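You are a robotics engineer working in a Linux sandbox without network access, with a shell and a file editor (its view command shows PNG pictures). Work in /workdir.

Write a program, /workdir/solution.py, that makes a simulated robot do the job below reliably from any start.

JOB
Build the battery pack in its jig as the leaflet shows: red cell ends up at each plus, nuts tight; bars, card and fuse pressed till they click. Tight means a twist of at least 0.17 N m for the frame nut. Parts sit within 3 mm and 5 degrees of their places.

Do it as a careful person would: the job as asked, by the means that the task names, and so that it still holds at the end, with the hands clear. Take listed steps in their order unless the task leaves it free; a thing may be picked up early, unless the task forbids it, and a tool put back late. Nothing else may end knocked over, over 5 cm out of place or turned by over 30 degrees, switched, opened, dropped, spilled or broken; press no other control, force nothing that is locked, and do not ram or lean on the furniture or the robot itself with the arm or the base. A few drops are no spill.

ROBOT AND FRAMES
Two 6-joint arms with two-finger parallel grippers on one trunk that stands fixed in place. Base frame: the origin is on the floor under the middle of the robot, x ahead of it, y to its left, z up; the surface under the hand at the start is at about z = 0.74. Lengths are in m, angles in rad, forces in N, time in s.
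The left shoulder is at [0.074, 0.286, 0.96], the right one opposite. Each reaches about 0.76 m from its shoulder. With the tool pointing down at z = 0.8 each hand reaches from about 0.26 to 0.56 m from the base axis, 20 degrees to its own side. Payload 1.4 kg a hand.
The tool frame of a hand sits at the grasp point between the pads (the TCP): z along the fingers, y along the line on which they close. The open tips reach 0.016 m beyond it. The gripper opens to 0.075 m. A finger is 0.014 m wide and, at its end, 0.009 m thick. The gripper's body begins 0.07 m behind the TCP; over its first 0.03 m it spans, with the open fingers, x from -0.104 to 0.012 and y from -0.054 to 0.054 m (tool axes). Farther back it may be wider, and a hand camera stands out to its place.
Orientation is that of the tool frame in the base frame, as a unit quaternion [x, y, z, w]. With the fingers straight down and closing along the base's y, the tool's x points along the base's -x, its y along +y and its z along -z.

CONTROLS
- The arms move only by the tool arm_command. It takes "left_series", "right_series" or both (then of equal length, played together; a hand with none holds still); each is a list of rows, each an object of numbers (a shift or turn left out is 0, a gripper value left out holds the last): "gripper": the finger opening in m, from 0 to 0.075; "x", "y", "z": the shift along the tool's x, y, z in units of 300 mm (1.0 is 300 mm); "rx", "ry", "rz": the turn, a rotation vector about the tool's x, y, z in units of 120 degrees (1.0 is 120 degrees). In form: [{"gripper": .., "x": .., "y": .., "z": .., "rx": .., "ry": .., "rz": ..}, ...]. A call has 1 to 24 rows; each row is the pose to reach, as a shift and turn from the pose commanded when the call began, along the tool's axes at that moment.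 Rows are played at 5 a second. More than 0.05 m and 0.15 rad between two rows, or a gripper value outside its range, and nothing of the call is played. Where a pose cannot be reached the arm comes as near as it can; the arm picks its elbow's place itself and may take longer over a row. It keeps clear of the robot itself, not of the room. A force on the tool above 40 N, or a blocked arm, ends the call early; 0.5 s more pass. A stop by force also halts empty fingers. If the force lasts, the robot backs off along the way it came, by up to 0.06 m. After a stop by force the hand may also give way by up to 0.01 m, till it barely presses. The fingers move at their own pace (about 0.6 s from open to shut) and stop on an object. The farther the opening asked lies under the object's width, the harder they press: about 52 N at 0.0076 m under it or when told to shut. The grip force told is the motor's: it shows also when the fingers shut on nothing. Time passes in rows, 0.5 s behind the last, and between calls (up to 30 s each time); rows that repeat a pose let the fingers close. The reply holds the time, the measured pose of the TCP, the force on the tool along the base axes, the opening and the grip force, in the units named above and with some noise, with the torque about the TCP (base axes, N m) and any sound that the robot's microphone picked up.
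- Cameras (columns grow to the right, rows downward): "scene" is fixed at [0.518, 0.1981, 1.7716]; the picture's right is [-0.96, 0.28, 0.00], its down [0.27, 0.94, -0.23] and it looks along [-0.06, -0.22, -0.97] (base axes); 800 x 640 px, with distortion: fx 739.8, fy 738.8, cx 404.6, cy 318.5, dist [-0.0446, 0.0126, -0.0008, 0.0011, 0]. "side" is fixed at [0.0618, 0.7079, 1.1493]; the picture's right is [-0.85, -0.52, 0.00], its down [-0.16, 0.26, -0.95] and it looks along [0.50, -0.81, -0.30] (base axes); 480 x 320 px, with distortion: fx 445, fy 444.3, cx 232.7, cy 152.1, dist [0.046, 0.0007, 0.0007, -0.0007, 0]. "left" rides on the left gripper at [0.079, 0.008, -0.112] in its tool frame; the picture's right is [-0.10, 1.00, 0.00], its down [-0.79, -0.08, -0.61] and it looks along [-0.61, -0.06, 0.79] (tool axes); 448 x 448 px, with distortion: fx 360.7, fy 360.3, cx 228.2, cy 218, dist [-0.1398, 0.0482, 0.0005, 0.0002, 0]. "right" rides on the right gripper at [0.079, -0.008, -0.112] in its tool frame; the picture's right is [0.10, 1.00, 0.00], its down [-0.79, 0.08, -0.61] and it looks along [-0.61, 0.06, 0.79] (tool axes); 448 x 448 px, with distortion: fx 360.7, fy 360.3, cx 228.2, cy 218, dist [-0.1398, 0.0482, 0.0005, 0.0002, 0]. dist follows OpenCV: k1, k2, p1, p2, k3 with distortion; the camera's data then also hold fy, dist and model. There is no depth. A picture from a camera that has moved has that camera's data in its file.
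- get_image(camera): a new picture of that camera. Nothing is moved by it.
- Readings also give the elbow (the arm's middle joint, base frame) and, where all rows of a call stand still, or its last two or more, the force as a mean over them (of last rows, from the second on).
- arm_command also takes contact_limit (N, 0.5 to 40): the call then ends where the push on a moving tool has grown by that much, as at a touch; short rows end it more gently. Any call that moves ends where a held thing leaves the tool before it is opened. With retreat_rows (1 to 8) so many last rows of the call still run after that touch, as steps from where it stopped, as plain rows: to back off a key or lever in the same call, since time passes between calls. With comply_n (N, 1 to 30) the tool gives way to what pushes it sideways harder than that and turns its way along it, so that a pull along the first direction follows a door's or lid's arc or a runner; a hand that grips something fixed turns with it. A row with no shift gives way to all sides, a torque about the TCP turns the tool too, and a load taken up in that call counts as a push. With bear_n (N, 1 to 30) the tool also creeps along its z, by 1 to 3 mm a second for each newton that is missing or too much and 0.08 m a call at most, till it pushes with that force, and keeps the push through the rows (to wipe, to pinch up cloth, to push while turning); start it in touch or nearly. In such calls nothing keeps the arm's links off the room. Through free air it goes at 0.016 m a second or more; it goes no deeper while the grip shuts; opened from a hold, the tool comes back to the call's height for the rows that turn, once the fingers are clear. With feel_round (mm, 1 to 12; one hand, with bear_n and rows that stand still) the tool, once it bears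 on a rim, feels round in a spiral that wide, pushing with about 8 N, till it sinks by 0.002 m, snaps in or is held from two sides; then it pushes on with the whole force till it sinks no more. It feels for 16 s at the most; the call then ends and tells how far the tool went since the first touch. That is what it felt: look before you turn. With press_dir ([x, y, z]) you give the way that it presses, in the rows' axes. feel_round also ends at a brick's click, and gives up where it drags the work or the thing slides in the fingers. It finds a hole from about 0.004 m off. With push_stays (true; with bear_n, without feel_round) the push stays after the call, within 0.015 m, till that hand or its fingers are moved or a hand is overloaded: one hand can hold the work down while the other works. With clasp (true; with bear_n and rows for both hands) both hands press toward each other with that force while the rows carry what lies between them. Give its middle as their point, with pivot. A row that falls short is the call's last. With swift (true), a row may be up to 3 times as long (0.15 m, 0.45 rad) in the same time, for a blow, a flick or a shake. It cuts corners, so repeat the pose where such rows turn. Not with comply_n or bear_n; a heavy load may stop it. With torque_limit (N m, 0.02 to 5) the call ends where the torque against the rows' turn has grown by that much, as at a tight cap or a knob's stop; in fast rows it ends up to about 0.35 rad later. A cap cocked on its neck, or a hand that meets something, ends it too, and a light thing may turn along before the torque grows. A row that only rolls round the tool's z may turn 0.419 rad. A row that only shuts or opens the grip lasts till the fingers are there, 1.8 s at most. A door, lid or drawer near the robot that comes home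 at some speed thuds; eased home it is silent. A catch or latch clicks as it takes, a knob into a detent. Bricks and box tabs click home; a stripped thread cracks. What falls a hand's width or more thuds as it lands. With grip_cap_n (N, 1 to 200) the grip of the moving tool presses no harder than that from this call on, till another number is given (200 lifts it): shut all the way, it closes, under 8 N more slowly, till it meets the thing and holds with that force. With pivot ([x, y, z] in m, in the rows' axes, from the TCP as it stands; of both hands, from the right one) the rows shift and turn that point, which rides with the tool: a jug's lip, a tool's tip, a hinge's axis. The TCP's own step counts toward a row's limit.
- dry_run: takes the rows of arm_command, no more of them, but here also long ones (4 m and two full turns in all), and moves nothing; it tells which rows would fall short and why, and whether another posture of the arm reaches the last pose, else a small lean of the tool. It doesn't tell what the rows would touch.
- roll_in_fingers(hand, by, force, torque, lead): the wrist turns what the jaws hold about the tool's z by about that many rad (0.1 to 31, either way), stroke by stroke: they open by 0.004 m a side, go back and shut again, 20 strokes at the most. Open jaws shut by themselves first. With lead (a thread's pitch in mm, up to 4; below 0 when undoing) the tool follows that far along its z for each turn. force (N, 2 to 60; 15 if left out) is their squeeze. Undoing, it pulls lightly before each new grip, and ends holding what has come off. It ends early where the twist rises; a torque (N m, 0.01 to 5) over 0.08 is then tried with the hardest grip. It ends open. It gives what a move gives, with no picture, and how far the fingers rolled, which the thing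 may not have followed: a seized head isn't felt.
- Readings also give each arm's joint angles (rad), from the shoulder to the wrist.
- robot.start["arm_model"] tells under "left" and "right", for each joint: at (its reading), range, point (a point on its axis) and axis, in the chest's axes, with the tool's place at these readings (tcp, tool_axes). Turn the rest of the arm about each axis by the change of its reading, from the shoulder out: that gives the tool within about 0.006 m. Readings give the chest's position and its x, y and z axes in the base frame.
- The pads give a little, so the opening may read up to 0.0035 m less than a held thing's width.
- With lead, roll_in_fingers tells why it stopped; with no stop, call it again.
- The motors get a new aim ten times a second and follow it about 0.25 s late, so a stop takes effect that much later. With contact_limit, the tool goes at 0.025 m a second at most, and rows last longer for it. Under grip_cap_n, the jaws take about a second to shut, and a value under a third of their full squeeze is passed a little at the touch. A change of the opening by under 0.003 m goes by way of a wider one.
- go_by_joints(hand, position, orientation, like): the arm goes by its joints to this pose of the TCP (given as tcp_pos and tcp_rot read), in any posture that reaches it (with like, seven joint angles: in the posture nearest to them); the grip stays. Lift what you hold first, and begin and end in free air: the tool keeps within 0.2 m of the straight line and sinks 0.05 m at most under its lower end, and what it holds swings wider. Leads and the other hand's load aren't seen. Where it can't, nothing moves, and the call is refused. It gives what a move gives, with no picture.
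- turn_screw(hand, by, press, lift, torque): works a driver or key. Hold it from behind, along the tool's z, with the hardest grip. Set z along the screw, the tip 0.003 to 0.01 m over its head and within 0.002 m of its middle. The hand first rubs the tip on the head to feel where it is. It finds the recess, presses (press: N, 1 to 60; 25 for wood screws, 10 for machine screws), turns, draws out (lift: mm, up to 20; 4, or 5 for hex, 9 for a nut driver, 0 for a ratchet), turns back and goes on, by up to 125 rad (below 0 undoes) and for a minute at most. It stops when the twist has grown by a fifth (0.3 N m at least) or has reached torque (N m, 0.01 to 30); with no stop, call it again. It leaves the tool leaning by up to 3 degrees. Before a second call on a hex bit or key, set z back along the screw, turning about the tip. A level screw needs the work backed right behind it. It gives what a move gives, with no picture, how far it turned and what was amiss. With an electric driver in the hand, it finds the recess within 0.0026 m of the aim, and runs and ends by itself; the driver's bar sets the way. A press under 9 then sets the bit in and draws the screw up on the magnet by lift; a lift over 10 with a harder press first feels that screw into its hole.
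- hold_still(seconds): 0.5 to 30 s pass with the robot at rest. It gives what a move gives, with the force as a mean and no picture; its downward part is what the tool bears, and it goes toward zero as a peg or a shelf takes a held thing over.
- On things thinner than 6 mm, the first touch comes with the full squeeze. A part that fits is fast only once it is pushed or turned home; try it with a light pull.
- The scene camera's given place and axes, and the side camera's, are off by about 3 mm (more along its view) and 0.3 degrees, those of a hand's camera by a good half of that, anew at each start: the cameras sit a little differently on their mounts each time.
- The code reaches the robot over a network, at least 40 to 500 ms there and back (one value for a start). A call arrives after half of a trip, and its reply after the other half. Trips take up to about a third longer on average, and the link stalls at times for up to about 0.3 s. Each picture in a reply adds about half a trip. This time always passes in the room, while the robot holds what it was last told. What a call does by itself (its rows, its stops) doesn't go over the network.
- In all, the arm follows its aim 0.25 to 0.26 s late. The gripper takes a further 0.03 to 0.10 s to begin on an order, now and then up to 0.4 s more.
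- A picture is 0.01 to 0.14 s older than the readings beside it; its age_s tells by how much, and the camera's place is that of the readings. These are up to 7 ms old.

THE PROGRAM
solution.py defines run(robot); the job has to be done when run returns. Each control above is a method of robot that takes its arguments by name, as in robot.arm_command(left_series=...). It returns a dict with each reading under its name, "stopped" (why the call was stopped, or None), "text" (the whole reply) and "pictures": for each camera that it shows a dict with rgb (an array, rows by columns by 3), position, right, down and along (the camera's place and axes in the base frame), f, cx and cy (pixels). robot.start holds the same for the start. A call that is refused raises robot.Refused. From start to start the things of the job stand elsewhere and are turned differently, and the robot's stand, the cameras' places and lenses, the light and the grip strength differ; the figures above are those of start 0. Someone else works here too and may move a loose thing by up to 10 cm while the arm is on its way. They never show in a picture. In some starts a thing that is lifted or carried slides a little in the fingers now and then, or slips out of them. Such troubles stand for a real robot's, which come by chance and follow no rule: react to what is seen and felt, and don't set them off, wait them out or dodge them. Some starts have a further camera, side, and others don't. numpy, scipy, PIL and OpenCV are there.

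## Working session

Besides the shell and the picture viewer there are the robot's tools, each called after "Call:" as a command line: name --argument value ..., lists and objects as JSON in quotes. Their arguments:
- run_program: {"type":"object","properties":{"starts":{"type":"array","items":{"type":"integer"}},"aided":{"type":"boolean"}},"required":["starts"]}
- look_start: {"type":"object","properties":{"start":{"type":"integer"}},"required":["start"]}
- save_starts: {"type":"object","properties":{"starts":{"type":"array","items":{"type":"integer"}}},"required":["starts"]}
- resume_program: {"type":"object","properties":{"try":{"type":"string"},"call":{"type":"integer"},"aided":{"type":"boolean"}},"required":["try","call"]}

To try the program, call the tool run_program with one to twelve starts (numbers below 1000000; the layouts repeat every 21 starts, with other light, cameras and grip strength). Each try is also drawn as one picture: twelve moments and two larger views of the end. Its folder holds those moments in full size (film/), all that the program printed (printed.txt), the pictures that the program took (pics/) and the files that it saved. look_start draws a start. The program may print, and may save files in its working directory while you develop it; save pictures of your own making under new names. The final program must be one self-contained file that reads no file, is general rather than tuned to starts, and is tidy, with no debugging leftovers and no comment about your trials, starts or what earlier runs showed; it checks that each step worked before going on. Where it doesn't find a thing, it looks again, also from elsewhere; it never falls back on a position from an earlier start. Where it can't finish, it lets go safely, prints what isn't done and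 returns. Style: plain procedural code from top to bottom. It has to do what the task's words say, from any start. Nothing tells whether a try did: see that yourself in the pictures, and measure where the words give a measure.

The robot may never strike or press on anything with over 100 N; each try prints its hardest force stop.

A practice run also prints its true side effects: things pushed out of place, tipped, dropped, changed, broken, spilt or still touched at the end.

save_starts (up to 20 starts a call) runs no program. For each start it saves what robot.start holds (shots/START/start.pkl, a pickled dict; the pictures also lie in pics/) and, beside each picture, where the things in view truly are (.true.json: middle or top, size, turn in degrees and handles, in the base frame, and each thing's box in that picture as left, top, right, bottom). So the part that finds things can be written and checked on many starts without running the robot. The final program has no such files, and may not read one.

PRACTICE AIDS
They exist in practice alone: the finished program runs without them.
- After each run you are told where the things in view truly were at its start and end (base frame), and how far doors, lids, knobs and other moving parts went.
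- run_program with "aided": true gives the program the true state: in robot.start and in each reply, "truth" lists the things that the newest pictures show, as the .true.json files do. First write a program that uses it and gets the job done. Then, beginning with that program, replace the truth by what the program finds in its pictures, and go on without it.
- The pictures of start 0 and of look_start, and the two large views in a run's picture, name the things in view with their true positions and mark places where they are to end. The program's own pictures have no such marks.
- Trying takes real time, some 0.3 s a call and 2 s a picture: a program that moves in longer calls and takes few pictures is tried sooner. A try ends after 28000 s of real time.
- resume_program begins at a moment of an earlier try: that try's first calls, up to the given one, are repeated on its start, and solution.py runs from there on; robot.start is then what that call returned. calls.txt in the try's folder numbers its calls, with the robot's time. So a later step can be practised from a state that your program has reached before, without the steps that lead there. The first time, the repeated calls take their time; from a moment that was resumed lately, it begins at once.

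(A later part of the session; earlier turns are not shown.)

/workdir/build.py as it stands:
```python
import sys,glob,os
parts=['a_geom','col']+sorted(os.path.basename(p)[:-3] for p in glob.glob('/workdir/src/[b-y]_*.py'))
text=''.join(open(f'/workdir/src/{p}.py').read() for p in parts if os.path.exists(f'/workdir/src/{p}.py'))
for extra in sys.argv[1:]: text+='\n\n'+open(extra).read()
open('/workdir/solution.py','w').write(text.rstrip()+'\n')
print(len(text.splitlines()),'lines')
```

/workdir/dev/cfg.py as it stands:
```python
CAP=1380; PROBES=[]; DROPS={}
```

```bash
cd /workdir; cat src/e_find.py; cat dev/run1.py dev/short.py; cat lg.sh ev.sh sh.py
```

```text
# ---------------------------------------------------------------- following the parts

def verdict(result):
    """True if a fit shows its part, False if the part is clearly not there, None if it cannot tell."""
    if result is None or result.share < 0.15:
        return None
    if result.support > 0.4 and result.colour > 0.25 and result.quality > 0.8:
        return True
    return False if result.share > 0.4 and (result.quality < 0.6 or result.support < 0.35) else None


def picture_floor(shot, thing):
    """What one picture cannot tell about a part, however many edges agree: its distance most of all,
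    and its tilt where it is flat and seen face on."""
    ray = apply(np.linalg.inv(where(thing)), where(shot.camera)[:3, 3]) - thing.shape.middle
    pixel, along = length(ray) / shot.focus[0], ray / length(ray)
    root = np.zeros((6, 10))
    root[:, :6] = np.diag(pixel * np.repeat([0.2, 0.3 / thing.shape.radius], 3))
    root[:3, 6] = ray * 0.3 * pixel / thing.shape.radius
    root[3:, 7:] = (np.eye(3) - np.outer(along, along)) * 1.5 * pixel / np.ptp(np.vstack(thing.shape.corners) @ along)
    root = adjoint(pose(thing.shape.middle)) @ root
    return root @ root.T


def fit_part(shot, thing):
    slope, floor = relative_slope(thing, shot.camera), picture_floor(shot, thing)
    result = fit(shot, placed([thing]), placed(known(thing)), slope @ world.spread @ slope.T + floor)
    if result is not None:
        result.slope, result.floor = slope, floor
    return result


def track(shot, thing):
    """Fits one part and, if it is seen, takes the fit in."""
    result = thing.result = fit_part(shot, thing)
    if verdict(result):
        correct(result.slope, result.motion, result.floor, result.weight)
    return verdict(result)


def calibrate_camera(shot, arm):
    """Finds where a hand's camera sits from the outline of the fingers."""
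    edges = np.array([np.r_[start + part * (end - start), (end - start) * 1.5 / length(end - start)]
                      for side in BOTH for line in [(FINGER_OUTLINE + (0, arm.gap / 2, 0)) * (1, side, 1)]
                      for start, end in zip(line, line[1:]) for part in evenly(0, 1, 1.5 / length(end - start))])
    slope, floor = relative_slope(arm, arm.camera), np.diag([0.2, 0.2, 0.4, 0.002, 0.002, 0.002]) ** 2
    view, prior = np.linalg.inv(arm.camera.local), slope @ world.spread @ slope.T + floor
    motion = rough_search(shot, view, Record(edges=edges, probes=np.zeros((0, 3)), colours=np.zeros(0)), prior)
    motion, weight, support = fine_search(shot, view, edges, prior, motion)
    if support > 0.5:
        correct(slope, motion, floor, weight)
        shot.mask = robot_mask(shot)


def align(shot):
    """Finds roughly where the camera is, if that is in doubt, from all that stands on the table."""
    things = [thing for thing in known() if thing.parent.kind != "arm"]
    if not things:
        return
    slope, floor = relative_slope(things[0], shot.camera), np.diag(np.repeat([1.5, 0.006], 3) ** 2)
    prior = slope @ world.spread @ slope.T
    result = fit(shot, placed(things), [], prior + floor) if np.trace(prior[:3, :3]) > 4 ** 2 else None
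    if result is not None and result.support > 0.35:
        correct(slope, result.motion, floor, result.weight)


# ---------------------------------------------------------------- the table from above

CELL = 2
MAP_X, MAP_Y = np.arange(100, 950, CELL), np.arange(-650, 650, CELL)


def map_index(points):
    """The row and column of the table's maps at these points."""
    return (points[..., :2] - np.float32((MAP_X[0], MAP_Y[0]))) / CELL


def table_level():
    return world.table.local[2, 3]


def plan_view(shot, height):
    """For each cell of the maps, the pixel that shows it if it lies so high above the table."""
    points = lattice(MAP_X, MAP_Y, [table_level() + height]).reshape(len(MAP_X), len(MAP_Y), 3)
    local = apply(np.linalg.inv(where(shot.camera)), points)
    return np.where((length(local[..., :2]) < 1.1 * local[..., 2])[..., None], project(shot, local), -9)


def silhouettes(shot, things, margin):
    mask = np.zeros_like(shot.mask)
    view = np.linalg.inv(where(shot.camera))
    for shape, place in placed(things):
        for corners in shape.corners:
            local = apply(view @ place, corners)
            if (length(local[:, :2]) < 1.2 * local[:, 2]).any():
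                fill(mask, project(shot, local))
    return cv2.dilate(mask, np.ones((2 * margin + 1,) * 2, np.uint8))


def survey_table(shot):
    """Maps the table top, and the heights of what stands on it and is not a part of the job."""
    pixels = plan_view(shot, 0)
    in_view = sample(shot.mask, pixels, 1) == 0
    bare = in_view & (length(blur(sample(shot.tint, pixels), 1) - tint_of(TABLE_RGB)) < 0.075)
    square = np.ones((3, 3), np.uint8)
    bare = cv2.morphologyEx(np.uint8(bare), cv2.MORPH_OPEN, square)
    if world.top is None:
        _, labels, sizes, _ = cv2.connectedComponentsWithStats(bare)
        world.top = np.zeros_like(bare)
        for label in np.flatnonzero(sizes[1:, 4] > 0.1 * sizes[1:, 4].max()) + 1:
            world.top[labels == label] = 1
        fill(world.top, np.argwhere(world.top)[:, ::-1])
    behind = np.cumsum(cv2.erode(world.top, square, iterations=10), 0) > 0
    strange = behind & in_view & (bare == 0) & (sample(silhouettes(shot, known(), 3), pixels) == 0)
    _, labels, sizes, _ = cv2.connectedComponentsWithStats(cv2.morphologyEx(np.uint8(strange), cv2.MORPH_OPEN, square))
    large = np.uint8((labels > 0) & (sizes[labels, 4] * CELL ** 2 > 15000))
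    large = cv2.morphologyEx(large, cv2.MORPH_OPEN, square, iterations=10)
    shadow = cv2.morphologyEx(np.maximum.accumulate(large, 0), cv2.MORPH_CLOSE, np.ones((1, 31), np.uint8))
    ramp = LEAFLET_SLOPE * CELL * np.cumsum(shadow, 0)
    heights = np.maximum(ramp, np.where((labels > 0) & (shadow == 0), STRANGER_HEIGHT, 0))
    world.strangers = np.float32(np.where(in_view, heights, np.maximum(ramp, world.strangers)))
    world.leaflets = cv2.morphologyEx(large, cv2.MORPH_OPEN, square, iterations=15) | (ramp > 80)


LEAFLET_SLOPE = 1.9
STRANGER_HEIGHT = 70


def height_map(things):
    """How high these parts reach above the table, cell by cell."""
    heights = np.zeros((len(MAP_X), len(MAP_Y)), np.float32)
    blocks = [apply(place, corners) for shape, place in placed(things) for corners in shape.corners]
    for block in sorted(blocks, key=lambda corners: corners[:, 2].max()):
        fill(heights, map_index(block)[:, ::-1], float(block[:, 2].max() - table_level()))
    return heights


def map_cells(points):
    cells = np.int32(map_index(points) + 0.5)
    return np.clip(cells[..., 0], 0, len(MAP_X) - 1), np.clip(cells[..., 1], 0, len(MAP_Y) - 1)


# ---------------------------------------------------------------- finding a part anew

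ON_END, ON_BACK, ON_FACE, ON_HEAD = (0, 0, 0), (0, 90, 0), (0, -90, 0), (180, 0, 0)
FIXED = ("jig", "cell rack", "card rack")
# The ways in which each kind may lie, the usual one first.
RESTS = {kind: [ON_END] for kind in SOLIDS} | {"fuse": [ON_BACK], "card": [ON_BACK, ON_FACE]}
RESTS |= {kind: [ON_END, ON_BACK] for kind in SOLIDS if kind.endswith("cell")}
RESTS |= {kind: [ON_END, ON_BACK, ON_HEAD, (0, 40, 0)] for kind in SOLIDS if kind.endswith("bar")}
RESTS["nut"] = [ON_END, ON_BACK, ON_HEAD, (0, 50, 0)]
RESTS["frame"] = [ON_END, ON_BACK, ON_FACE]


def is_ground(thing):
    """Tells if other parts may have come to lie on this one."""
    return thing.kind in FIXED or thing.parent.kind == "jig"


def resting(shape, turn):
    """The pose of a part that is turned so (in degrees), with its middle over the origin and lying on z = 0."""
    place = pose(turn=np.array(turn) * DEG)
    low = min(apply(place, corners)[:, 2].min() for corners in shape.corners)
    return pose((*-apply(place, shape.middle)[:2], -low)) @ place


def stencil(shape, rest):
    """A part from straight above: its level, its edges and colours at about that level, and a ring round it."""
    eye = np.array([0.0, 0.0, 1e5])
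    edges = facing_edges(shape, rest, eye)
    edges = edges[~is_hidden(eye, edges[:, :3], [(shape, rest)]) & (length(edges[:, 3:5]) > 0.1)]
    level = np.median(edges[:, 2])
    probes = apply(rest, shape.probes[:, :3])
    upward = (shape.probes[:, 3:] @ rest[2, :3] > 0.4) & (np.abs(probes[:, 2] - level) < 9)
    upward &= ~is_hidden(eye, probes, [(shape, rest)])
    hull = cv2.convexHull(np.float32(apply(rest, np.vstack(shape.corners))[:, :2]))
    around = lattice(*[np.arange(low - 7, high + 7, 2.0) for low, high in zip(hull.min(0)[0], hull.max(0)[0])])
    ring = around[[2.5 < -cv2.pointPolygonTest(hull, tuple(point), True) < 7 for point in around]]
    return level, edges[np.abs(edges[:, 2] - level) < 4], probes[upward, :2], shape.colours[upward], ring


def stencil_score(image, points, weights):
    """The weighted sum of the image at these points round each cell."""
    cells = np.int32(np.round(points / CELL))
    half = np.abs(cells).max(0)
    kernel = np.zeros(2 * half + 1, np.float32)
    np.add.at(kernel, tuple((cells + half).T), weights)
    return cv2.filter2D(image, -1, kernel, borderType=cv2.BORDER_CONSTANT)


def likely_places(shot, thing, rest, count):
    """The poses in which a part that rests so is most like what the picture shows."""
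    level, edges, probes, colours, ring = stencil(thing.shape, rest)
    pixels = plan_view(shot, level)
    # A part that went astray may lie on top of any other.
    taken = silhouettes(shot, [other for other in known(thing) if other.kind == thing.kind
                               or not thing.not_at and (not is_ground(other) or thing.kind in FIXED)], 0)
    free = sample(shot.mask | taken, pixels, 1) == 0
    allowed = free & (cv2.dilate(world.top, np.ones((9, 9), np.uint8)) > 0) & (world.leaflets == 0) & (MAP_X < 720)[:, None]
    if not allowed.any():
        return []
    window = tuple(slice(max(0, k.min() - 20), k.max() + 20) for k in np.nonzero(allowed))
    pixels, free, allowed = pixels[window], free[window], allowed[window]
    field = [blur(layer * free, 0.8) for layer in cv2.split(edge_field(sample(shot.rgb, pixels)))]
    maps = {colour: sample(colour_map(shot, colour), pixels) * free for colour in set(colours)}
    main = np.bincount(colours, minlength=1).argmax()
    span = np.pi / 2 if thing.kind in FIXED else np.pi
    yaws = [0] if is_round(thing.kind) and abs(rest[2, 2]) > 0.9 else evenly(-span, span, max(6 / thing.shape.radius, 6 * DEG))
    best, best_yaw = np.full(free.shape, -1, np.float32), np.zeros(free.shape)
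    for yaw in yaws:
        turn = pose(turn=(0, 0, yaw))[:2, :2].T
        size, angle = length(edges[:, 3:5]), 2 * (np.arctan2(edges[:, 4], edges[:, 3]) + yaw)
        score = sum(stencil_score(layer, edges[:, :2] @ turn, wave * size / size.sum())
                    for layer, wave in zip(field, (np.cos(angle), -np.sin(angle))))
        for colour, image in maps.items():
            points = probes[colours == colour]
            weights = np.full(len(points), (0.25 + 0.25 * (colour == main) * len(maps)) / len(points) / len(maps))
            if colour == main:
                points, weights = np.vstack([points, ring]), np.r_[weights, np.full(len(ring), -0.3 / len(ring))]
            score += stencil_score(image, points @ turn, weights)
        best_yaw[score > best] = yaw
        best = np.maximum(best, score)
    best[~allowed] = -1
    places = []
    for _ in range(count):
        row, column = np.unravel_index(best.argmax(), best.shape)
        at = (MAP_X[window[0]][row], MAP_Y[window[1]][column], table_level())
        places.append((pose(at, (0, 0, best_yaw[row, column])) @ rest, level))
        cv2.circle(best, (int(column), int(row)), 6, -1, -1)
    return places


def homes_of(thing):
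    """The places in the racks where such a part may stand, each with a head start for how likely it is."""
    if thing.kind.endswith("cell"):
        return [("cell rack", pose((x, y, 4)), 0.1) for x, y in RACK_HOLES]
    if thing.kind == "card":
        return [("card rack", pose((-25, 0, 4.3), (0, 0, yaw)) @ pose(turn=(0, 0.05, 0)), head_start)
                for yaw, head_start in ((0, 0.1), (np.pi, -0.2))]
    return [("card rack", pose((x, 0, 5.9)), 0.1) for x in (29.3, -25) if thing.kind == "fuse"]


def first(kind):
    return next(thing for thing in world.things if thing.kind == kind)


def on_ground(shape, place, ground, eye):
    """Lifts and tips a pose on the table till the part lies on whatever is under it, and looks the same to the eye."""
    middle = apply(place, shape.middle)
    points = apply(place, shape.edges[:, :3])
    points -= 2 * np.sign(points - middle) * (1, 1, 0)
    sunk = ground[map_cells(points)] + table_level() - points[:, 2]
    lift, *slope = linprog((1, 0, 0), -np.c_[np.ones(len(points)), (points - middle)[:, :2]], -sunk,
                           bounds=[(0, None), (-0.7, 0.7), (-0.7, 0.7)]).x
    ray = (eye - middle) / (eye - middle)[2]
    return pose(middle + lift * ray, (slope[1], -slope[0], 0)) @ pose(-middle) @ place if lift > 1.5 else None


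def guesses(shot, thing, turns):
    """Where a part may be, as (parent, pose on it, doubt, head start)."""
    if thing.found and thing.not_at:
        yield thing.parent, thing.local, [1, 1, 0.5, 0.01, 0.01, 0.03], 0.02
    for kind, local, head_start in homes_of(thing):
        rack = first(kind)
        if rack.found and all(length(offset(where(rack) @ local, where(other))[:3]) > 8 for other in known(thing, rack)):
            yield rack, local, [0.8, 0.8, 0.3, 0.02, 0.03, 0.02], head_start
    for seat in world.seats:
        if seat.part is thing:
            yield first(seat.base), raised(seat.local, 2), [1, 1, 2, 0.02, 0.02, 0.02], 0
    eye, onto_table = where(shot.camera)[:3, 3], np.linalg.inv(where(world.table))
    ground = height_map([other for other in known(thing) if thing.not_at or is_ground(other)])
    for turn in turns:
        for place, level in likely_places(shot, thing, resting(thing.shape, turn), 8 if thing.not_at else 6):
            remote = 0.15 * (first("jig").found and abs(place[1, 3] - where(first("jig"))[1, 3]) > 420)
            height, ray = float(ground[map_cells(apply(place, thing.shape.middle))]), eye - place[:3, 3] - (0, 0, level)
            local = onto_table @ pose(ray * height / ray[2]) @ place
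            yield world.table, local, [2, 2, 0.05, 0.001, 0.001, 0.1], -0.1 * (height > 0) - remote
            if thing.not_at:
                propped = on_ground(thing.shape, place, ground, eye)
                if propped is not None:
                    yield world.table, onto_table @ propped, [2, 2, 2, 0.06, 0.06, 0.1], -0.07 - remote
                if shot.camera is not world.scene:
                    yield world.table, raised(local, 4), [4, 4, 4, 0.12, 0.12, 0.1], -0.2 - remote


def is_possible(shot, thing):
    """A part cannot reach into another one. From afar, it is not taken to be where a near look
    missed it, and from near not where it was missed again and again."""
    points = apply(where(thing), (thing.shape.probes[:, :3] + thing.shape.middle) / 2)
    if sum(length(points.mean(0) - spot) < 12 for spot in thing.not_at) > (0 if shot.camera is world.scene else 2):
        return False
    return all(is_inside(solid, apply(np.linalg.inv(where(other)), points), 0).mean() < 0.15
               for other in known(thing, thing.parent) for solid in other.shape.solids)


def contrast(shot, thing):
    """How much a part's patch of the picture differs from what is round it."""
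    inner, near, far = (silhouettes(shot, [thing], margin) > shot.mask for margin in (0, 2, 6))
    if not inner.any() or not (far > near).any():
        return 0
    own, around = (np.median(shot.rgb[patch], 0) for patch in (inner, far > near))
    return length(own - around) / length(np.maximum(own, around))


def search(shot, thing, turns, least):
    """Looks for a part all over a picture, in each of these ways of resting. If in vain, it stays as it was."""
    before, spread, results = (thing.parent, thing.local), world.spread.copy(), []
    for parent, local, doubt, head_start in guesses(shot, thing, turns):
        settle(thing, parent, local, doubt)
        result = fit_part(shot, thing)
        if verdict(result) and result.share > 0.25:
            own = result.slope @ world.spread @ result.slope.T
            thing.local = moved(thing.local, own @ np.linalg.solve(own + result.floor, result.motion))
            if is_possible(shot, thing):
                # Bare wood has much the same tint as the fuse.
                faint = 2 * max(0, 0.25 - contrast(shot, thing)) if thing.kind == "fuse" else 0
                results.append((result.quality + head_start - faint, parent, local, doubt, result))
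    world.last = sorted(results, key=lambda entry: -entry[0])
    quality, parent, local, doubt = max(results, key=lambda entry: entry[0], default=[0] * 4)[:4]
    if quality > least:
        settle(thing, parent, max(local @ symmetries(thing.kind), key=lambda equal: np.vdot(equal[:3, :3], before[1][:3, :3])), doubt)
        thing.found = thing.seen = bool(track(shot, thing))
    else:
        (thing.parent, thing.local), world.spread = before, spread
_sink=sink_in
def sink_in(arm,spot):
    i=[s.done for s in world.seats].index(False)
    if i in D.drops:
        D.drops.remove(i); j=route(arm,hand_over(arm,spot,60)); n=np.random.default_rng(D.n).integers(3,len(j)*7//10); sweep(arm,j[:n+9])
        t=arm.held; print('DROP',t.kind,fmt(where(t)[:3,3])); set_fingers(arm,t.width+8); set_fingers(arm,0); check_hold(arm)
    _sink(arm,spot)
_run=run
def run(robot):
    robot=Spy(robot); D.cap=CAP; D.drops=list(DROPS.get(int(os.getcwd().split('start')[-1]),[]))
    try: _run(robot); look_from_above()
    except SystemError: D.out.append('CAP')
    except Exception: traceback.print_exc(file=__import__('sys').stdout)
    say(', '.join(D.out),'| NOT DONE:',[s.kind for s in world.seats if not s.done],f'real {time.time()-D.t0:.0f}')
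_hm=height_map
D.ghosts=False
def height_map(things):
    extra=[]
    if D.ghosts and any(t is world.seats[0].part for t in things) and len(things)>5:
        for s in world.seats[9:15]:
            extra.append(Record(kind='x',shape=shape_of(s.kind),parent=world.seats[0].part,local=s.local,slot=slice(STATES-6,STATES)))
    return _hm(list(things)+extra)
def probe():
    front=world.leaflets.argmax(0); cols=np.flatnonzero(world.leaflets.any(0)&(np.abs(MAP_Y)<230))
    y=float(np.clip(-200,MAP_Y[cols[0]]+60,MAP_Y[cols[-1]]-60)); xf=MAP_X[front[int((y-MAP_Y[0])/CELL)]]; arm=world.arms[1]
    say('leaflet front',xf,y,MAP_Y[cols[[0,-1]]])
    for h,p in ((110,55),(160,65),(210,70),(260,75)):
        yaw=np.arctan2(y+286,xf-74); T=pointing_down((xf-50,y,table_level()+h),yaw,p*DEG)@pose((0,0,-TIP))
        travel(arm,T,0); T2=pose((h/1.9+70,0,0))@T
        for _ in range(3):
            r=go(arm,T2,5,contact_limit=4); say('PROBE',h,fmt(apply(where(arm),(0,0,TIP))-(xf,y,table_level())),fmt(arm.force),r['stopped'])
            if length(arm.force)>6 or not r['stopped']: break
        go(arm,T)
_sink=sink_in
def sink_in(arm,spot):
    if D.drop:
        D.drop-=1; j=route(arm,hand_over(arm,spot,60)); n=np.random.default_rng(D.n).integers(3,len(j)*6//10); sweep(arm,j[:n+9])
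        t=arm.held; print('DROP',t.kind,fmt(where(t)[:3,3])); set_fingers(arm,t.width+8); set_fingers(arm,0); check_hold(arm)
    _sink(arm,spot)
_install=install
def install(arm,seat,spot):
    if seat.kind in ('frame','nut') or seat.kind.endswith('bar'):
        if D.drop: sink_in(arm,spot)
        t=arm.held; look(arm); put_down(arm,spare_spot(arm)); seat.done=True; return
    _install(arm,seat,spot)
def fill(*a,**k): return _fill(*a,**k)
def _fill(mask, pixels, value=1): cv2.fillConvexPoly(mask, cv2.convexHull(np.int32(np.round(np.clip(pixels, -9999, 9999)))), value)
def run(robot):
    robot=Spy(robot); k=int(os.getcwd().split('start')[-1]); D.cap=CAP; D.drop=0
    try:
        set_up(robot); get_bearings()
        if k in PROBES: probe()
        for i in [0]+DROPS.get(k,[15,16]):
            seat=world.seats[i]; D.drop=int(k in DROPS and i>0); D.ghosts=i>14 and k not in DROPS
            for _ in range(9):
                if not seat.done: attempt(advance,seat)
            if not seat.done: D.out.append(seat.kind+' FAILED')
        [park(a) for a in world.arms]; look_from_above()
    except SystemError: D.out.append('CAP')
    except Exception: traceback.print_exc(file=__import__('sys').stdout)
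    say(', '.join(D.out),f'real {time.time()-D.t0:.0f}')
#!/bin/bash
# lg.sh run [from] [to]
f=/workdir/runs/$1/log.txt; [ -f $f ] || f=/workdir/runs/$1/printed.txt
sed -e "s/; the commanded pose now lies on the row's line, as far along as the tool got//g; s/the force on the tool changed by as much as was asked/TOUCH/g; s/'grip_cap_n'/cap/; s/'torque_limit'/tl/; s/ {'contact_limit': 5}//; s/; the commanded pose is now the measured one//g; s/, 'press_dir': \[[^]]*\]//; s/stopped in row [0-9]* ([a-z]* hand): //g; s/stops so far: [0-9]*, the hardest at [0-9]* N//; s/np.float64//g; s/ (the readings are from after the stop)//g; s/it sank and bears again, or is held from two sides/SANK/g; s/the [a-z]* tool went since the first touch://; s/the force on the tool passed its limit at/FORCE/g; s/ arm_ / /; s/-0\.0\b/0/g; s/ 0\.0\b/ 0/g" $f | awk -v a=${2:-0} -v b=${3:-99999} '{ if ($1 ~ /^[0-9]+$/) n=$1+0; if (n>=a && n<=b) print }' | cut -c1-${W:-260}
#!/bin/bash
# key events
/workdir/lg.sh $1 $2 $3 | grep -v "^  [0-9]* \(look\|dry\)\|^   search\|CHECKP\|^PROBE" | awk '!/^  [0-9]+ t/ || /bear_n|heard|FORCE|roll|blocked|reach/' | sed "s/ n[0-9]* d\[[^]]*\]//; s/{'contact_limit': 5}//; s/^ *//" | cut -c1-${W:-150} | uniq
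# usage: sh.py run n1 n2 ... : replays the looks and draws overlays (prefix r: raw)
from lib import *
def load(run,n):
    pic,cam,st=pickle.load(open(f'/workdir/runs/{run}/p{n:04d}.pkl','rb')); world.__dict__.update(st)
    for t in world.things: t.shape=shape_of(t.kind)
    return pic,cam
def relook(run,n):
    pic,cam=load(run,n)
    class Rb:
        def get_image(s,camera): return {'pictures':{camera:pic}}
    world.robot=Rb()
    return look(cam.parent) if cam.parent else develop(pic,cam)
if __name__=='__main__':
    ims=[]
    for a in sys.argv[2:]:
        shot=relook(sys.argv[1],int(a.lstrip('r'))); s=2 if shot.camera.parent else 1
        im=cv2.resize(np.uint8(shot.rgb),None,fx=s,fy=s,interpolation=cv2.INTER_CUBIC) if a[0]=='r' else draw(shot,s)
        if len(sys.argv)>6: im=cv2.resize(im,None,fx=.7,fy=.7,interpolation=cv2.INTER_AREA)
        cv2.putText(im,a,(5,25),0,.8,(255,255,0),2); ims.append(im)
    save(grid(ims,2 if len(ims)<5 else 3),'/workdir/v/a.png')
```

```bash
cd /workdir; cat dev/exp1.py; grep -n "PICK\|TROUBLE\|SEAT\|THUMB\|LOSE\|CLEAR\|PUT" runs/030_start218/log.txt | cut -c1-200
```

```text
_sink1=sink_in
K=np.arange(1,25)
WIG=np.c_[3.5*np.sin(K*np.pi/12),4*np.sin(K*np.pi/3),0*K]
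def leaned(spot,f):
    lean=offset(spot.local,spot.held)[4]*f
    return Record(**vars(spot)|{'held':spot.local@pose((0,0,3),(0,lean,0))@pose((0,0,-3))})
def sink_in(arm,spot):
    thing=arm.held
    if thing.kind in LEANS and spot.base.kind=='holder' and thing.kind not in D.tested:
        D.tested.append(thing.kind); face=thing.width<10; rng=np.random.default_rng(D.n); rim=spot.depth+bool(spot.short)+1
        travel(arm,hand_over(arm,spot,spot.depth+20)); c0=world.clicks
        for f,m in ([(.65,'F'),(.65,'W'),(1,'F'),(.65,'F'),(.65,'W'),(.65,'f')] if face else [(1,'W'),(1,'f'),(1,'W'),(1,'f'),(1,'W'),(1,'f')]):
            s=leaned(spot,f); aim=rng.uniform(-1.3,1.3,2)
            line_up(arm,s,aim,rim); lower(arm,standing_out(thing,s)-(4 if face or thing.kind=='card' else 7)); h0=standing_out(thing,s); r0=rel(thing,s); l0=thing.local
            if h0>8:
                if m=='W': bear_down(arm,3,WIG@pose_of(s)[:3,:3].T)
                else: bear_down(arm,8 if m=='F' else 3,feel_round=4)
            h1=standing_out(thing,s); look(arm); h2=standing_out(thing,s)
            print(f'TRIAL {thing.kind} {"face" if face else "edge"} {f} {m} n{D.n} h {h0:.1f} {h1:.1f} {h2:.1f}',r0,'->',rel(thing,s),'slid',six(offset(l0,thing.local)))
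            if world.clicks>c0: return
            lift(arm,rim+9-h2)
        if face: spot.held=leaned(spot,.65).held
    _sink1(arm,spot)
D.tested=[]
16:PICK w56 to jig lean 0.00 holder left at[453.3 54.3 737.5] cost 0.5 legs 1 pitch 20/20 pad[0.0 0.0 11.0]
48:SEAT hold 131 real 422
49:PICK w6 to holder lean -0.23 card right at[460.6 -410.8 742.4] cost 48.4 legs 1 pitch 5/5 pad[0.0 0.0 34.0]
185:THUMB card left z [ 0.34  0.   -0.94] x [0.94 0.   0.34]
205:TROUBLE the card is not fast in its place
206:CLEAR HANDS
209:THUMB card left z [ 0.34  0.   -0.94] x [0.94 0.   0.34]
227:TROUBLE the card is not fast in its place
228:CLEAR HANDS
231:THUMB card left z [ 0.56 -0.66 -0.5 ] x [-0.32  0.38 -0.87]
250:SEAT card 362 real 1065
270:PICK w29 to card rack lean -0.28 fuse right at[395.6 -287.6 741.9] cost 28.6 legs 1 pitch -25/65 pad[7.6 -0.0 26.0]
281:PUT fuse [462.3 -411.1 743.9]
312:PICK w8 to holder lean -0.28 fuse right at[463.4 -412.9 743.3] cost 51.1 legs 1 pitch 10/8 pad[0.0 0.0 26.0]
330:TROUBLE the right hand is held up
331:CLEAR HANDS
333:PUT fuse [260.2 -82.3 739.6]
337:TROUBLE the right hand is held up
339:PUT fuse [260.3 -162.4 739.7]
343:TROUBLE the right hand is held up
345:LOSE fuse [261.1 -161.9 750.3]
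```

```bash
cd /workdir; for k in 156 151 203; do echo == $k; grep -n "PICK\|TROUBLE\|SEAT\|THUMB\|LOSE\|CLEAR\|PUT\|DRAG" runs/030_start$k/log.txt | cut -c1-200; done; ls runs | grep ^030
```

```text
== 156
16:PICK w56 to jig lean 0.00 holder left at[488.3 235.5 739.3] cost 0.2 legs 1 pitch 10/10 pad[0.0 0.0 11.0]
52:SEAT hold 134 real 418
53:PICK w60 to holder lean 0.00 card right at[479.4 -211.6 744.0] cost 6.3 legs 1 pitch 54/55 pad[-3.0 0.0 30.0]
374:TROUBLE the card does not go into its place
375:CLEAR HANDS
377:PUT card [479.8 -212.1 743.2]
== 151
19:PICK w56 to jig lean 0.00 holder left at[505.5 187.6 734.1] cost 0.5 legs 1 pitch 15/15 pad[0.0 0.0 11.0]
62:SEAT hold 159 real 506
63:LOSE card [700.2 -3.1 737.7]
64:TROUBLE the card cannot be reached
65:CLEAR HANDS
70:LOSE card [703.9 14.3 737.7]
71:TROUBLE the card cannot be reached
72:CLEAR HANDS
86:LOSE card [644.3 -178.5 737.5]
87:TROUBLE the card cannot be reached
88:CLEAR HANDS
95:LOSE card [644.7 -178.9 737.5]
96:TROUBLE the card cannot be reached
97:CLEAR HANDS
104:LOSE card [645.1 -180.6 737.5]
105:TROUBLE the card cannot be reached
106:CLEAR HANDS
116:PICK w60 to holder lean 0.00 card right at[502.0 -285.3 738.6] cost 11.9 legs 1 pitch 57/60 pad[0.0 0.0 34.0]
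193:SEAT card 302 real 1071
194:PICK w29 to node lean 0.00 fuse right at[616.2 -264.3 737.9] cost 21.3 legs 2 pitch 35/35 pad[-7.6 0.0 22.0]
204:PUT fuse [316.0 245.2 738.1]
215:PICK w29 to holder lean 0.00 fuse left at[317.4 246.6 738.6] cost 9.5 legs 1 pitch -25/65 pad[-7.6 0.0 26.0]
258:SEAT fuse 104 real 1239
== 203
16:PICK w56 to jig lean 0.00 holder right at[454.9 -15.9 737.2] cost 0.7 legs 1 pitch 20/20 pad[0.0 0.0 11.0]
143:TROUBLE the holder does not go into its place
144:CLEAR HANDS
146:PUT holder [400.0 -20.0 737.6]
157:PICK w56 to jig lean 0.00 holder right at[401.6 -19.4 737.8] cost 0.2 legs 1 pitch 15/15 pad[0.0 0.0 11.0]
209:SEAT hold 334 real 834
210:PICK w6 to holder lean -0.23 card right at[441.1 -425.7 742.2] cost 48.3 legs 1 pitch 5/5 pad[0.0 0.0 34.0]
345:THUMB card left z [ 0.17  0.   -0.98] x [0.98 0.   0.17]
365:TROUBLE the card is not fast in its place
366:CLEAR HANDS
369:THUMB card left z [ 0.38 -0.66 -0.64] x [-0.32  0.56 -0.77]
385:LOSE card [294.2 -180.3 763.6]
387:TROUBLE the card is not fast in its place
388:CLEAR HANDS
030_start147
030_start151
030_start155
030_start156
030_start160
030_start161
030_start176
030_start182
030_start197
030_start203
030_start218
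030_start224
```

```bash
cd /workdir; W=220 ./lg.sh 030_start218 255 480 | head -120
```

```text
  255 t601 r n2 d[0.4 -1.3 -1.8] got[0.2 -1.2 -2.2] F[-1.2 0.8 1.2] gap27.5  
  256 t603 r n9 d[0 -0.1 -11.4] got[1.5 -1.0 -4.1] F[2.8 -0.3 -0.4] gap27.5 TOUCH TOUCH
  257 t606 r n6 d[-0.1 -0.1 -7.3] got[1.5 -0.6 -4.4] F[-0.5 0.6 2.7] gap27.5 {'contact_limit': 7} 
      lower fuse [-3.0 0.1 14.3] -> [0.5 -1.6 6.0][-0.3 15.4 -0.2]
  258 look r hand [-1.1 -0.1 -0.2 -0.2 -0.2 -0.2] fuse 0.79/0.91[0 0 0 0 0 0]
      in? True fuse out 7.7 [1.1 -1.7 7.0][-0.4 15.2 0.1]
  259 t608 r n3 d[0 0 0] got[-0.1 0.4 -0.9] F[-0.1 1.6 1.8] gap34.5  
  260 t610 r n3 d[0 0.2 25.1] got[-0.4 1.1 22.7] F[0.0 0.5 -1.6] gap34.5  
  261 look r hand [0.8 -0.7 -0.4 0 0.1 0.1] fuse 0.82/0.92[-1.1 1.6 -0.3 -0.1 -0.6 0.1]
PICK w8 to holder lean -0.28 fuse right at[463.4 -412.9 743.3] cost 51.1 legs 1 pitch 10/8 pad[0.0 0 26.0]
  263 t619 r n17 d[8.8 0.9 13.4] got[8.9 0.2 15.7] F[-0.1 -0.2 0.7] gap21.7  
  264 look r hand [-0.6 -0.7 0.3 0.2 0 0.2] fuse 0.55/0.63[1.0 -0.2 0.4 0 2.0 0.2]
  265 t622 r n4 d[-1.9 0.8 -22.2] got[-4.0 2.3 -24.5] F[0.3 -0.7 -0.5] gap21.7  
  266 t623 r n2 d[1.7 -1.4 2.1] got[0.6 -1.3 1.0] F[1.1 -0.5 -1.8] gap21.7  
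  267 look r hand [0.2 0 0.4 0.1 -0.1 -0.1] 
  268 t626 r n3 d[1.1 -0.3 -18.5] got[2.0 -0.3 -15.9] F[-0.7 0.9 1.8] gap21.7  
  269 t627 r n2 d[-1.1 0.2 -2.7] got[-1.7 0.4 -3.6] F[0.4 0.7 0.7] gap21.7  
  270 t629 r n3 d[0.0 0 0] got[0.0 0.1 0] F[0.0 1.5 2.3] gap7.7  
  271 t631 r n4 d[0 0.4 40.0] got[0.3 0.2 36.1] F[0.1 -0.3 -1.3] gap7.7  
  272 t637 r n24 d[-112.2 266.7 81.1] got[-113.3 265.4 83.9] F[1.7 1.1 0.5] gap7.7  
  273 t641 r n12 d[-47.1 50.5 -74.5] got[-47.0 50.2 -73.3] F[0.3 0.7 0.7] gap7.7  
    AIM [0.7 0.9] 13
      SLID fuse 6.0
  274 look r hand [0.1 2.2 -0.6 -0.3 0.1 -0.1] holder 0.69/0.69[-0.7 -0.7 -0.1 0 0.1 -0.3] fuse 0.67/0.73[0.5 -4.6 7.0 1.2 -0.8 0.3] nut!! 0.33/0.56
  275 t644 r n4 d[6.5 6.8 -23.5] got[8.5 7.0 -21.7] F[-2.3 -1.6 5.5] gap7.7  
  276 t646 r n2 d[-2.4 -0.1 -1.8] got[-0.1 0.3 -0.8] F[-1.1 0.2 10.9] gap7.7  
  277 t647 r n2 d[-2.5 -0.3 -1.0] got[0.1 0.7 -0.1] F[-1.5 -2.7 12.4] gap7.7  
TROUBLE the right hand is held up
CLEAR HANDS
  278 t649 r n3 d[0.1 -0.2 25.0] got[-4.1 -1.6 20.6] F[-0.2 0 -1.3] gap7.7  
PUT fuse [260.2 -82.3 739.6]
  279 t653 r n9 d[-48.1 14.8 -37.0] got[-47.3 15.9 -35.5] F[0.5 -0.4 0.8] gap7.7  
  280 look r hand [1.6 0.3 0.1 0.2 0.5 -0.1] fuse 0.63/0.70[0.2 -0.5 0.5 -0.1 -0.3 0]
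  281 t656 r n3 d[-0.8 1.0 -16.8] got[0.5 0.9 -13.3] F[-0.9 -1.3 12.3] gap7.7  
TROUBLE the right hand is held up
  282 t658 r n3 d[0.2 -0.3 25.0] got[-0.7 -0.3 19.2] F[-0.8 0.1 -0.8] gap7.7  
PUT fuse [260.3 -162.4 739.7]
  283 t661 r n6 d[0.0 -79.8 -8.6] got[1.3 -79.4 -7.8] F[-0.6 0 0.2] gap7.7  
  284 look r hand [0.7 1.7 -1.1 -0.1 0 -0.1] fuse 0.62/0.72[0.1 -0.2 0.2 0 -0.1 -0.1]
  285 t664 r n3 d[0.4 0.1 -17.2] got[0.9 0.4 -12.8] F[-0.6 1.0 22.9] gap7.7  
TROUBLE the right hand is held up
  286 t665 r n14 d[-0.3 0.2 -36.2] got[0.2 0.3 1.3] F[-0.2 -0.9 4.1] gap7.7 TOUCH TOUCH
LOSE fuse [261.1 -161.9 750.3]
  287 t668 r n3 d[0 0 0] got[0.4 0 0.4] F[0.9 0.8 -1.0] gap13.5  
  288 t670 r n4 d[0.2 -0.3 40.1] got[-3.1 1.1 37.2] F[-0.2 0.1 -0.6] gap13.5   heard: thud
  290 t677 r n23 d[-52.9 -363.6 170.8] got[-51.0 -364.7 171.7] F[-0.6 1.6 -1.5] gap13.5  
   search fuse 1.25 None [((0.89), '[462.3 -411.4 743.9]', (1.0)), ((0.86), '[365.3 -259.8 835.0]', (0.0))]
   search fuse 1 None [((0.89), '[462.3 -411.4 743.9]', (1.0)), ((0.86), '[365.3 -259.8 835.0]', (0.0))]
  292 t686 r n13 d[47.7 377.8 -94.7] got[50.4 376.9 -94.9] F[0.2 -0.3 0.2] gap74.5  
  293 look r hand [-0.9 0 0.3 0.1 -0.3 0] card!! 0.25/0.16
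   search fuse 1.05 None [((0.68), '[272.2 -166.9 757.1]', (0.0))]
  294 t691 r n5 d[-3.1 -138.1 0.4] got[-4.0 -136.6 1.3] F[1.3 1.1 -0.1] gap74.5  
  295 look r hand [-1.1 -0.2 -0.1 -0.2 -0.2 0.1] 
   search fuse 1.05 None [((0.81), '[300.3 -284.7 753.1]', (0.0))]
  296 t696 r n9 d[-49.3 -237.5 93.6] got[-47.9 -236.7 92.4] F[-0.5 1.3 -1.0] gap74.5  
  297 t701 l n18 d[50.7 -524.9 -91.2] got[50.8 -523.6 -90.4] F[-3.6 2.9 0] gap75.1  
  298 look l hand [-1.2 -2.2 -1.1 0.6 -0.3 0.2] 
   search fuse 1.05 None [((0.74), '[303.8 -110.8 782.8]', (0.0)), ((0.72), '[306.2 -56.4 778.8]', (0.0))]
  299 t709 l n17 d[-57.7 521.2 88.8] got[-58.9 518.7 91.8] F[0.4 1.7 0.9] gap75.1  
  300 t712 r n13 d[146.7 375.3 -94.4] got[145.9 373.9 -91.3] F[0.2 0.1 0.8] gap74.5  
  301 look r hand [0.9 -0.5 0.2 0.1 0.2 -0.2] 
   search fuse 1.05 None []
  302 t718 r n5 d[2.4 -137.8 -2.9] got[0.6 -136.7 -3.9] F[1.7 1.4 0.1] gap74.5  
  303 look r hand [0.1 0.1 -0.5 0 0 0] 
   search fuse 1.05 None [((0.86), '[314.4 -233.7 759.6]', (0.0)), ((0.86), '[315.4 -150.1 753.0]', (0.0))]
  304 t724 r n9 d[-146.3 -239.4 96.2] got[-146.3 -238.8 95.5] F[-0.5 0.9 -1.5] gap74.5  
  305 t728 l n18 d[157.2 -518.3 -93.3] got[155.2 -516.9 -95.4] F[0.0 -1.0 0.5] gap75.1  
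  306 look l hand [-0.3 -0.3 0.5 0 0.1 0] 
   search fuse 1.05 None [((0.88), '[310.0 -109.8 796.4]', (-0.7))]
hold 131, card 362, CAP real 1384
```

```bash
cd /workdir; W=240 ./lg.sh 030_start151 0 110 | grep -v "^  [0-9]* t" | head -70
```

```text
  5 look l hand [3.0 18.2 7.4 -2.6 -3.6 0.5] cell rack 0.90/0.51[-0.1 -0.5 0 0 0 0] holder 0.90/0.90[0.1 -0.5 0 0 0 -0.1] frame 0.93/0.90[0.2 -0.7 0 0 0 0.1] blue bar 0.56/0.62[4.1 0.3 0 0 0 -0.9] red bar 0.83/0.93[-1.4 0 0 0 0 0.4] nut 0.7
  7 look l hand [3.0 -0.1 -0.2 0.1 0.4 0.1] jig 0.86/0.54[-0.4 0.1 0 0 0 -0.1] yellow bar 0.69/0.69[-0.6 -0.1 0 0 0 0.5] plus cell 0.81/0.89[0.4 0 0 0 0 0] minus cell 0.85/0.88[0.4 -0.2 0 -0.2 -0.4 0]
  9 look l hand [0.1 2.6 -0.4 -0.1 0 0.3] 
  12 look r hand [-12.8 12.0 5.2 2.1 5.3 -0.3] jig 0.87/0.88[0 0.5 0 0 0 0.1] card rack 0.88/0.83[0.6 -1.7 0 0 0 0] yellow bar 0.49/0.95[-0.1 -0.9 0 0 0 -1.2] plus cell 0.88/0.83[-0.1 0.8 0 0 0 0] blue bar 0.56/0.95[-1.9 -1.6 0 0 0 -1.4] fu
  14 look r hand [-2.4 0.5 4.6 0.6 0.4 0.1] 
  16 look r hand [0.5 2.4 0.4 -0.1 0.1 0.4] yellow bar 0.76/0.93[-0.8 -0.8 0 0 0 1.4] plus cell 0.83/0.87[0.5 0.1 0 0 0 0] blue bar 0.78/0.87[-1.4 -0.2 0 0 0 -0.1] fuse 0.75/0.78[0 -0.2 0.6 -0.2 0 0]
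   search card 1.25 None [((1.04), '[700.6 -4.7 737.1]', (0.0)), ((0.95), '[502.8 -284.6 738.4]', (1.0))]
   search card 1 True [((1.04), '[700.6 -4.7 737.1]', (0.0)), ((0.95), '[502.8 -284.6 738.4]', (1.0))]
PICK w56 to jig lean 0.00 holder left at[505.5 187.6 734.1] cost 0.5 legs 1 pitch 15/15 pad[0.0 0 11.0]
  22 look l hand [3.2 -2.1 1.0 0.2 0.1 -0.1] 
  24 look l hand [1.9 -0.7 -0.6 0.2 0.1 -0.1] 
    AIM [0.0 0] 6.8
  32 look l hand [2.5 -1.2 0.6 0.1 0.2 -0.1] holder 0.89/0.89[0 -0.6 -0.7 0.1 0.1 0]
  36 look l hand [1.1 -2.3 0.8 0.2 0.2 -0.1] holder 0.84/0.90[0 0 0 0 0 0]
      lower holder [-1.3 1.1 8.3] -> [-1.1 1.4 6.6][0.2 -0.2 0]
      bear_down holder [-1.1 1.4 6.6] -> [2.3 -6.7 3.8][-1.4 -0.7 0]
      bear_down holder [2.3 -6.7 3.8] -> [-0.2 -1.4 0.1][-2.0 -0.6 -0.1]
      bear_down holder [-0.2 -1.4 0.1] -> [0.0 -1.7 0.1][-2.5 -0.2 -0.1]
  52 look l hand [0.2 -1.2 -0.7 0 -0.1 0] holder 0.81/0.91[0 -0.1 0 2.1 0.2 0]
      in? True holder out 1.6 [-1.2 -1.4 0.7][-0.4 -0.1 0]
  55 look l hand [1.4 -0.2 0.1 0.1 -0.1 -0.2] holder 0.85/0.90[0.1 0.6 -0.1 0.4 0.3 0]
      in? True holder out 0.8 [-1.1 -0.7 0.6][0.0 0.2 0]
SEAT hold 159 real 506
LOSE card [700.2 -3.1 737.7]
TROUBLE the card cannot be reached
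CLEAR HANDS
   search card 1.25 None [((1.1), '[704.6 13.3 737.7]', (0.0)), ((0.95), '[502.8 -284.6 739.0]', (1.0))]
   search card 1 True [((1.1), '[704.6 13.3 737.7]', (0.0)), ((0.95), '[502.8 -284.7 739.0]', (1.0))]
LOSE card [703.9 14.3 737.7]
TROUBLE the card cannot be reached
CLEAR HANDS
   search card 1.25 None [((0.95), '[502.8 -284.7 739.0]', (1.0)), ((0.84), '[514.2 -274.7 754.6]', (0.0))]
   search card 1 None [((0.95), '[502.8 -284.7 739.0]', (1.0)), ((0.84), '[514.2 -274.7 754.6]', (0.0))]
  65 look l hand [-0.3 -0.2 1.2 -0.4 0.7 0.2] 
   search card 1.05 None [((0.96), '[618.2 -201.1 741.6]', (0.0))]
  67 look l hand [-1.9 0.7 -0.7 0 -0.1 -0.2] 
   search card 1.05 None [((0.8), '[494.1 21.0 808.3]', (-0.2))]
  70 look r hand [0.6 -0.2 -0.8 0 0.2 0.1] 
   search card 1.05 True [((1.08), '[645.2 -179.1 737.5]', (0.0)), ((1.01), '[502.8 -284.9 738.8]', (1.0))]
LOSE card [644.3 -178.5 737.5]
TROUBLE the card cannot be reached
CLEAR HANDS
   search card 1.25 None [((0.95), '[502.8 -284.9 738.8]', (1.0)), ((0.81), '[502.8 -284.9 738.8]', (1.0))]
   search card 1 None [((0.95), '[502.8 -284.9 738.8]', (1.0)), ((0.81), '[502.8 -284.9 738.8]', (1.0))]
  76 look r hand [0.4 -0.5 -0.8 0.1 0.1 0.1] 
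   search card 1.05 True [((1.08), '[645.2 -179.1 737.5]', (0.0)), ((0.98), '[502.7 -285.0 738.8]', (1.0))]
LOSE card [644.7 -178.9 737.5]
TROUBLE the card cannot be reached
CLEAR HANDS
   search card 1.25 None [((0.95), '[502.7 -285.0 738.8]', (1.0)), ((0.8), '[502.7 -285.0 738.8]', (1.0))]
   search card 1 None [((0.95), '[502.7 -285.0 738.8]', (1.0)), ((0.8), '[502.7 -285.0 738.8]', (1.0))]
  82 look r hand [0.5 -0.1 -1.1 0 0.1 0.1] 
   search card 1.05 True [((1.09), '[643.2 -179.1 737.5]', (0.0)), ((0.99), '[502.6 -285.0 738.8]', (1.0))]
LOSE card [645.1 -180.6 737.5]
TROUBLE the card cannot be reached
CLEAR HANDS
   search card 1.25 None [((0.94), '[502.6 -285.0 738.8]', (1.0)), ((0.8), '[502.6 -285.0 738.8]', (1.0))]
   search card 1 None [((0.94), '[502.6 -285.0 738.8]', (1.0)), ((0.8), '[502.6 -285.0 738.8]', (1.0))]
  88 look r hand [0.1 -0.3 -1.2 0.1 -0.1 0.2] 
   search card 1.05 None [((0.99), '[502.6 -285.1 738.7]', (1.0)), ((0.9), '[629.2 -177.1 741.5]', (0.0))]
  90 look r hand [-1.5 0.3 -0.7 -0.1 -0.2 0.4] 
   search card 1.05 True [((1.16), '[502.6 -285.2 738.7]', (1.0)), ((0.62), '[502.6 -285.2 738.7]', (1.0))]
PICK w60 to holder lean 0.00 card right at[502.0 -285.3 738.6] cost 11.9 legs 1 pitch 57/60 pad[0.0 0 34.0]
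  94 look r hand [1.5 -0.3 6.3 -0.1 0.3 0] card 0.77/0.80[0.5 0.1 0 0.3 0.1 -0.1]
  96 look r hand [0.0 0.9 0 0 0 0.1] 
    AIM [1.2 -0.4] 13.7
  103 look r hand [2.6 -2.1 1.3 0.4 -0.2 -0.9] holder 0.76/0.46[-0.7 -0.6 0.5 -0.1 -0.2 -0.1] card 0.59/0.81[0.3 -0.1 -1.3 -0.2 -0.3 0]
  106 look r hand [0.4 -0.6 -0.4 0 0.1 0.1] card 0.53/0.81[0.2 0 0 0 -0.4 0]
      lower card [1.6 0 16.3] -> [2.4 -0.2 4.8][0.3 0 0.1]
  110 look r hand [0.6 -0.4 -1.9 -0.1 0.2 0] card 0.51/0.75[0.3 0 0 0 -0.5 0]
```

```bash
cd /workdir; sed -i "s/return {'pictures':{camera:pic}}/return {'pictures':{camera:pic},'text':''}/" sh.py; export OMP_NUM_THREADS=1; python build.py dev/hooks.py dev/cfg.py dev/run1.py >/dev/null; cat lib.py; ls runs/030_start151/p*.pkl | head -30 | tr '\n' ' '; python sh.py 030_start151 r3 r76 r17 r90
```

```text
import pickle,time,sys,os,glob
def source(parts):
    return ''.join(open(f'/workdir/src/{p}.py').read() for p in parts)
PARTS=['a_geom','col']+sorted(os.path.basename(p)[:-3] for p in glob.glob('/workdir/src/[b-y]_*.py'))
for p in PARTS: exec(compile(open(f'/workdir/src/{p}.py').read(),p+'.py','exec'))
from PIL import Image
np.set_printoptions(linewidth=200,suppress=True,precision=2)
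def save(a,p): Image.fromarray(a).save(p)
def grid(ims,n):
    h=max(i.shape[0] for i in ims); w=max(i.shape[1] for i in ims)
    out=np.zeros((h*((len(ims)+n-1)//n),w*n,3),np.uint8)
    for k,i in enumerate(ims): out[(k//n)*h:(k//n)*h+i.shape[0],(k%n)*w:(k%n)*w+i.shape[1]]=i
    return out
def getviews(run):
    L,s=pickle.load(open(f'/workdir/runs/{run}/log.pkl','rb')); V=[]
    for l in L:
        if 'pic' in l[2]:
            c=dict(l[2]['pic']); c['name']=l[1]['camera']; c['state']=l[2]['state']; V.append(c)
    return V,s
def logged(c):
    for a in world.arms:
        note_pose(a,camera_pose(c)@np.linalg.inv(a.mount) if a.name==c['name'] else read_pose(c['state'],a.name)); a.gap=1000*c['state'][a.name+'_finger_gap']
    return develop(c,world.scene if c['name']=='scene' else [a for a in world.arms if a.name==c['name']][0].camera)
def draw(shot,s=2,extra=()):
    im=cv2.resize(np.uint8(shot.rgb),None,fx=s,fy=s,interpolation=cv2.INTER_CUBIC)
    cs,_=cv2.findContours(cv2.resize(shot.mask,None,fx=s,fy=s),cv2.RETR_LIST,cv2.CHAIN_APPROX_NONE); cv2.drawContours(im,cs,-1,(0,255,255),1)
    pl=placed(known())+list(extra)
    if pl:
        sg=in_sight(shot,where(shot.camera),pl,pl)
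        for p in pixels_of(shot,sg.edges[:,:3]): cv2.circle(im,tuple(np.round(((p+.5)*s-.5)*16).astype(int)),9,(255,0,255),-1,cv2.LINE_AA,4)
    return im
def logrun(k): return getviews(f'008_start{k}' if k<12 else f'009_start{k}')
runs/030_start151/p0003.pkl runs/030_start151/p0005.pkl runs/030_start151/p0007.pkl runs/030_start151/p0009.pkl runs/030_start151/p0012.pkl runs/030_start151/p0014.pkl runs/030_start151/p0016.pkl runs/030_start151/p0017.pkl runs/030_start151/p0019.pkl runs/030_start151/p0020.pkl runs/030_start151/p0022.pkl runs/030_start151/p0024.pkl runs/030_start151/p0032.pkl runs/030_start151/p0036.pkl runs/030_start151/p0052.pkl runs/030_start151/p0055.pkl runs/030_start151/p0056.pkl runs/030_start151/p0058.pkl runs/030_start151/p0060.pkl runs/030_start151/p0061.pkl runs/030_start151/p0062.pkl runs/030_start151/p0063.pkl runs/030_start151/p0065.pkl runs/030_start151/p0067.pkl runs/030_start151/p0070.pkl runs/030_start151/p0072.pkl runs/030_start151/p0073.pkl runs/030_start151/p0074.pkl runs/030_start151/p0076.pkl runs/030_start151/p0078.pkl 
```

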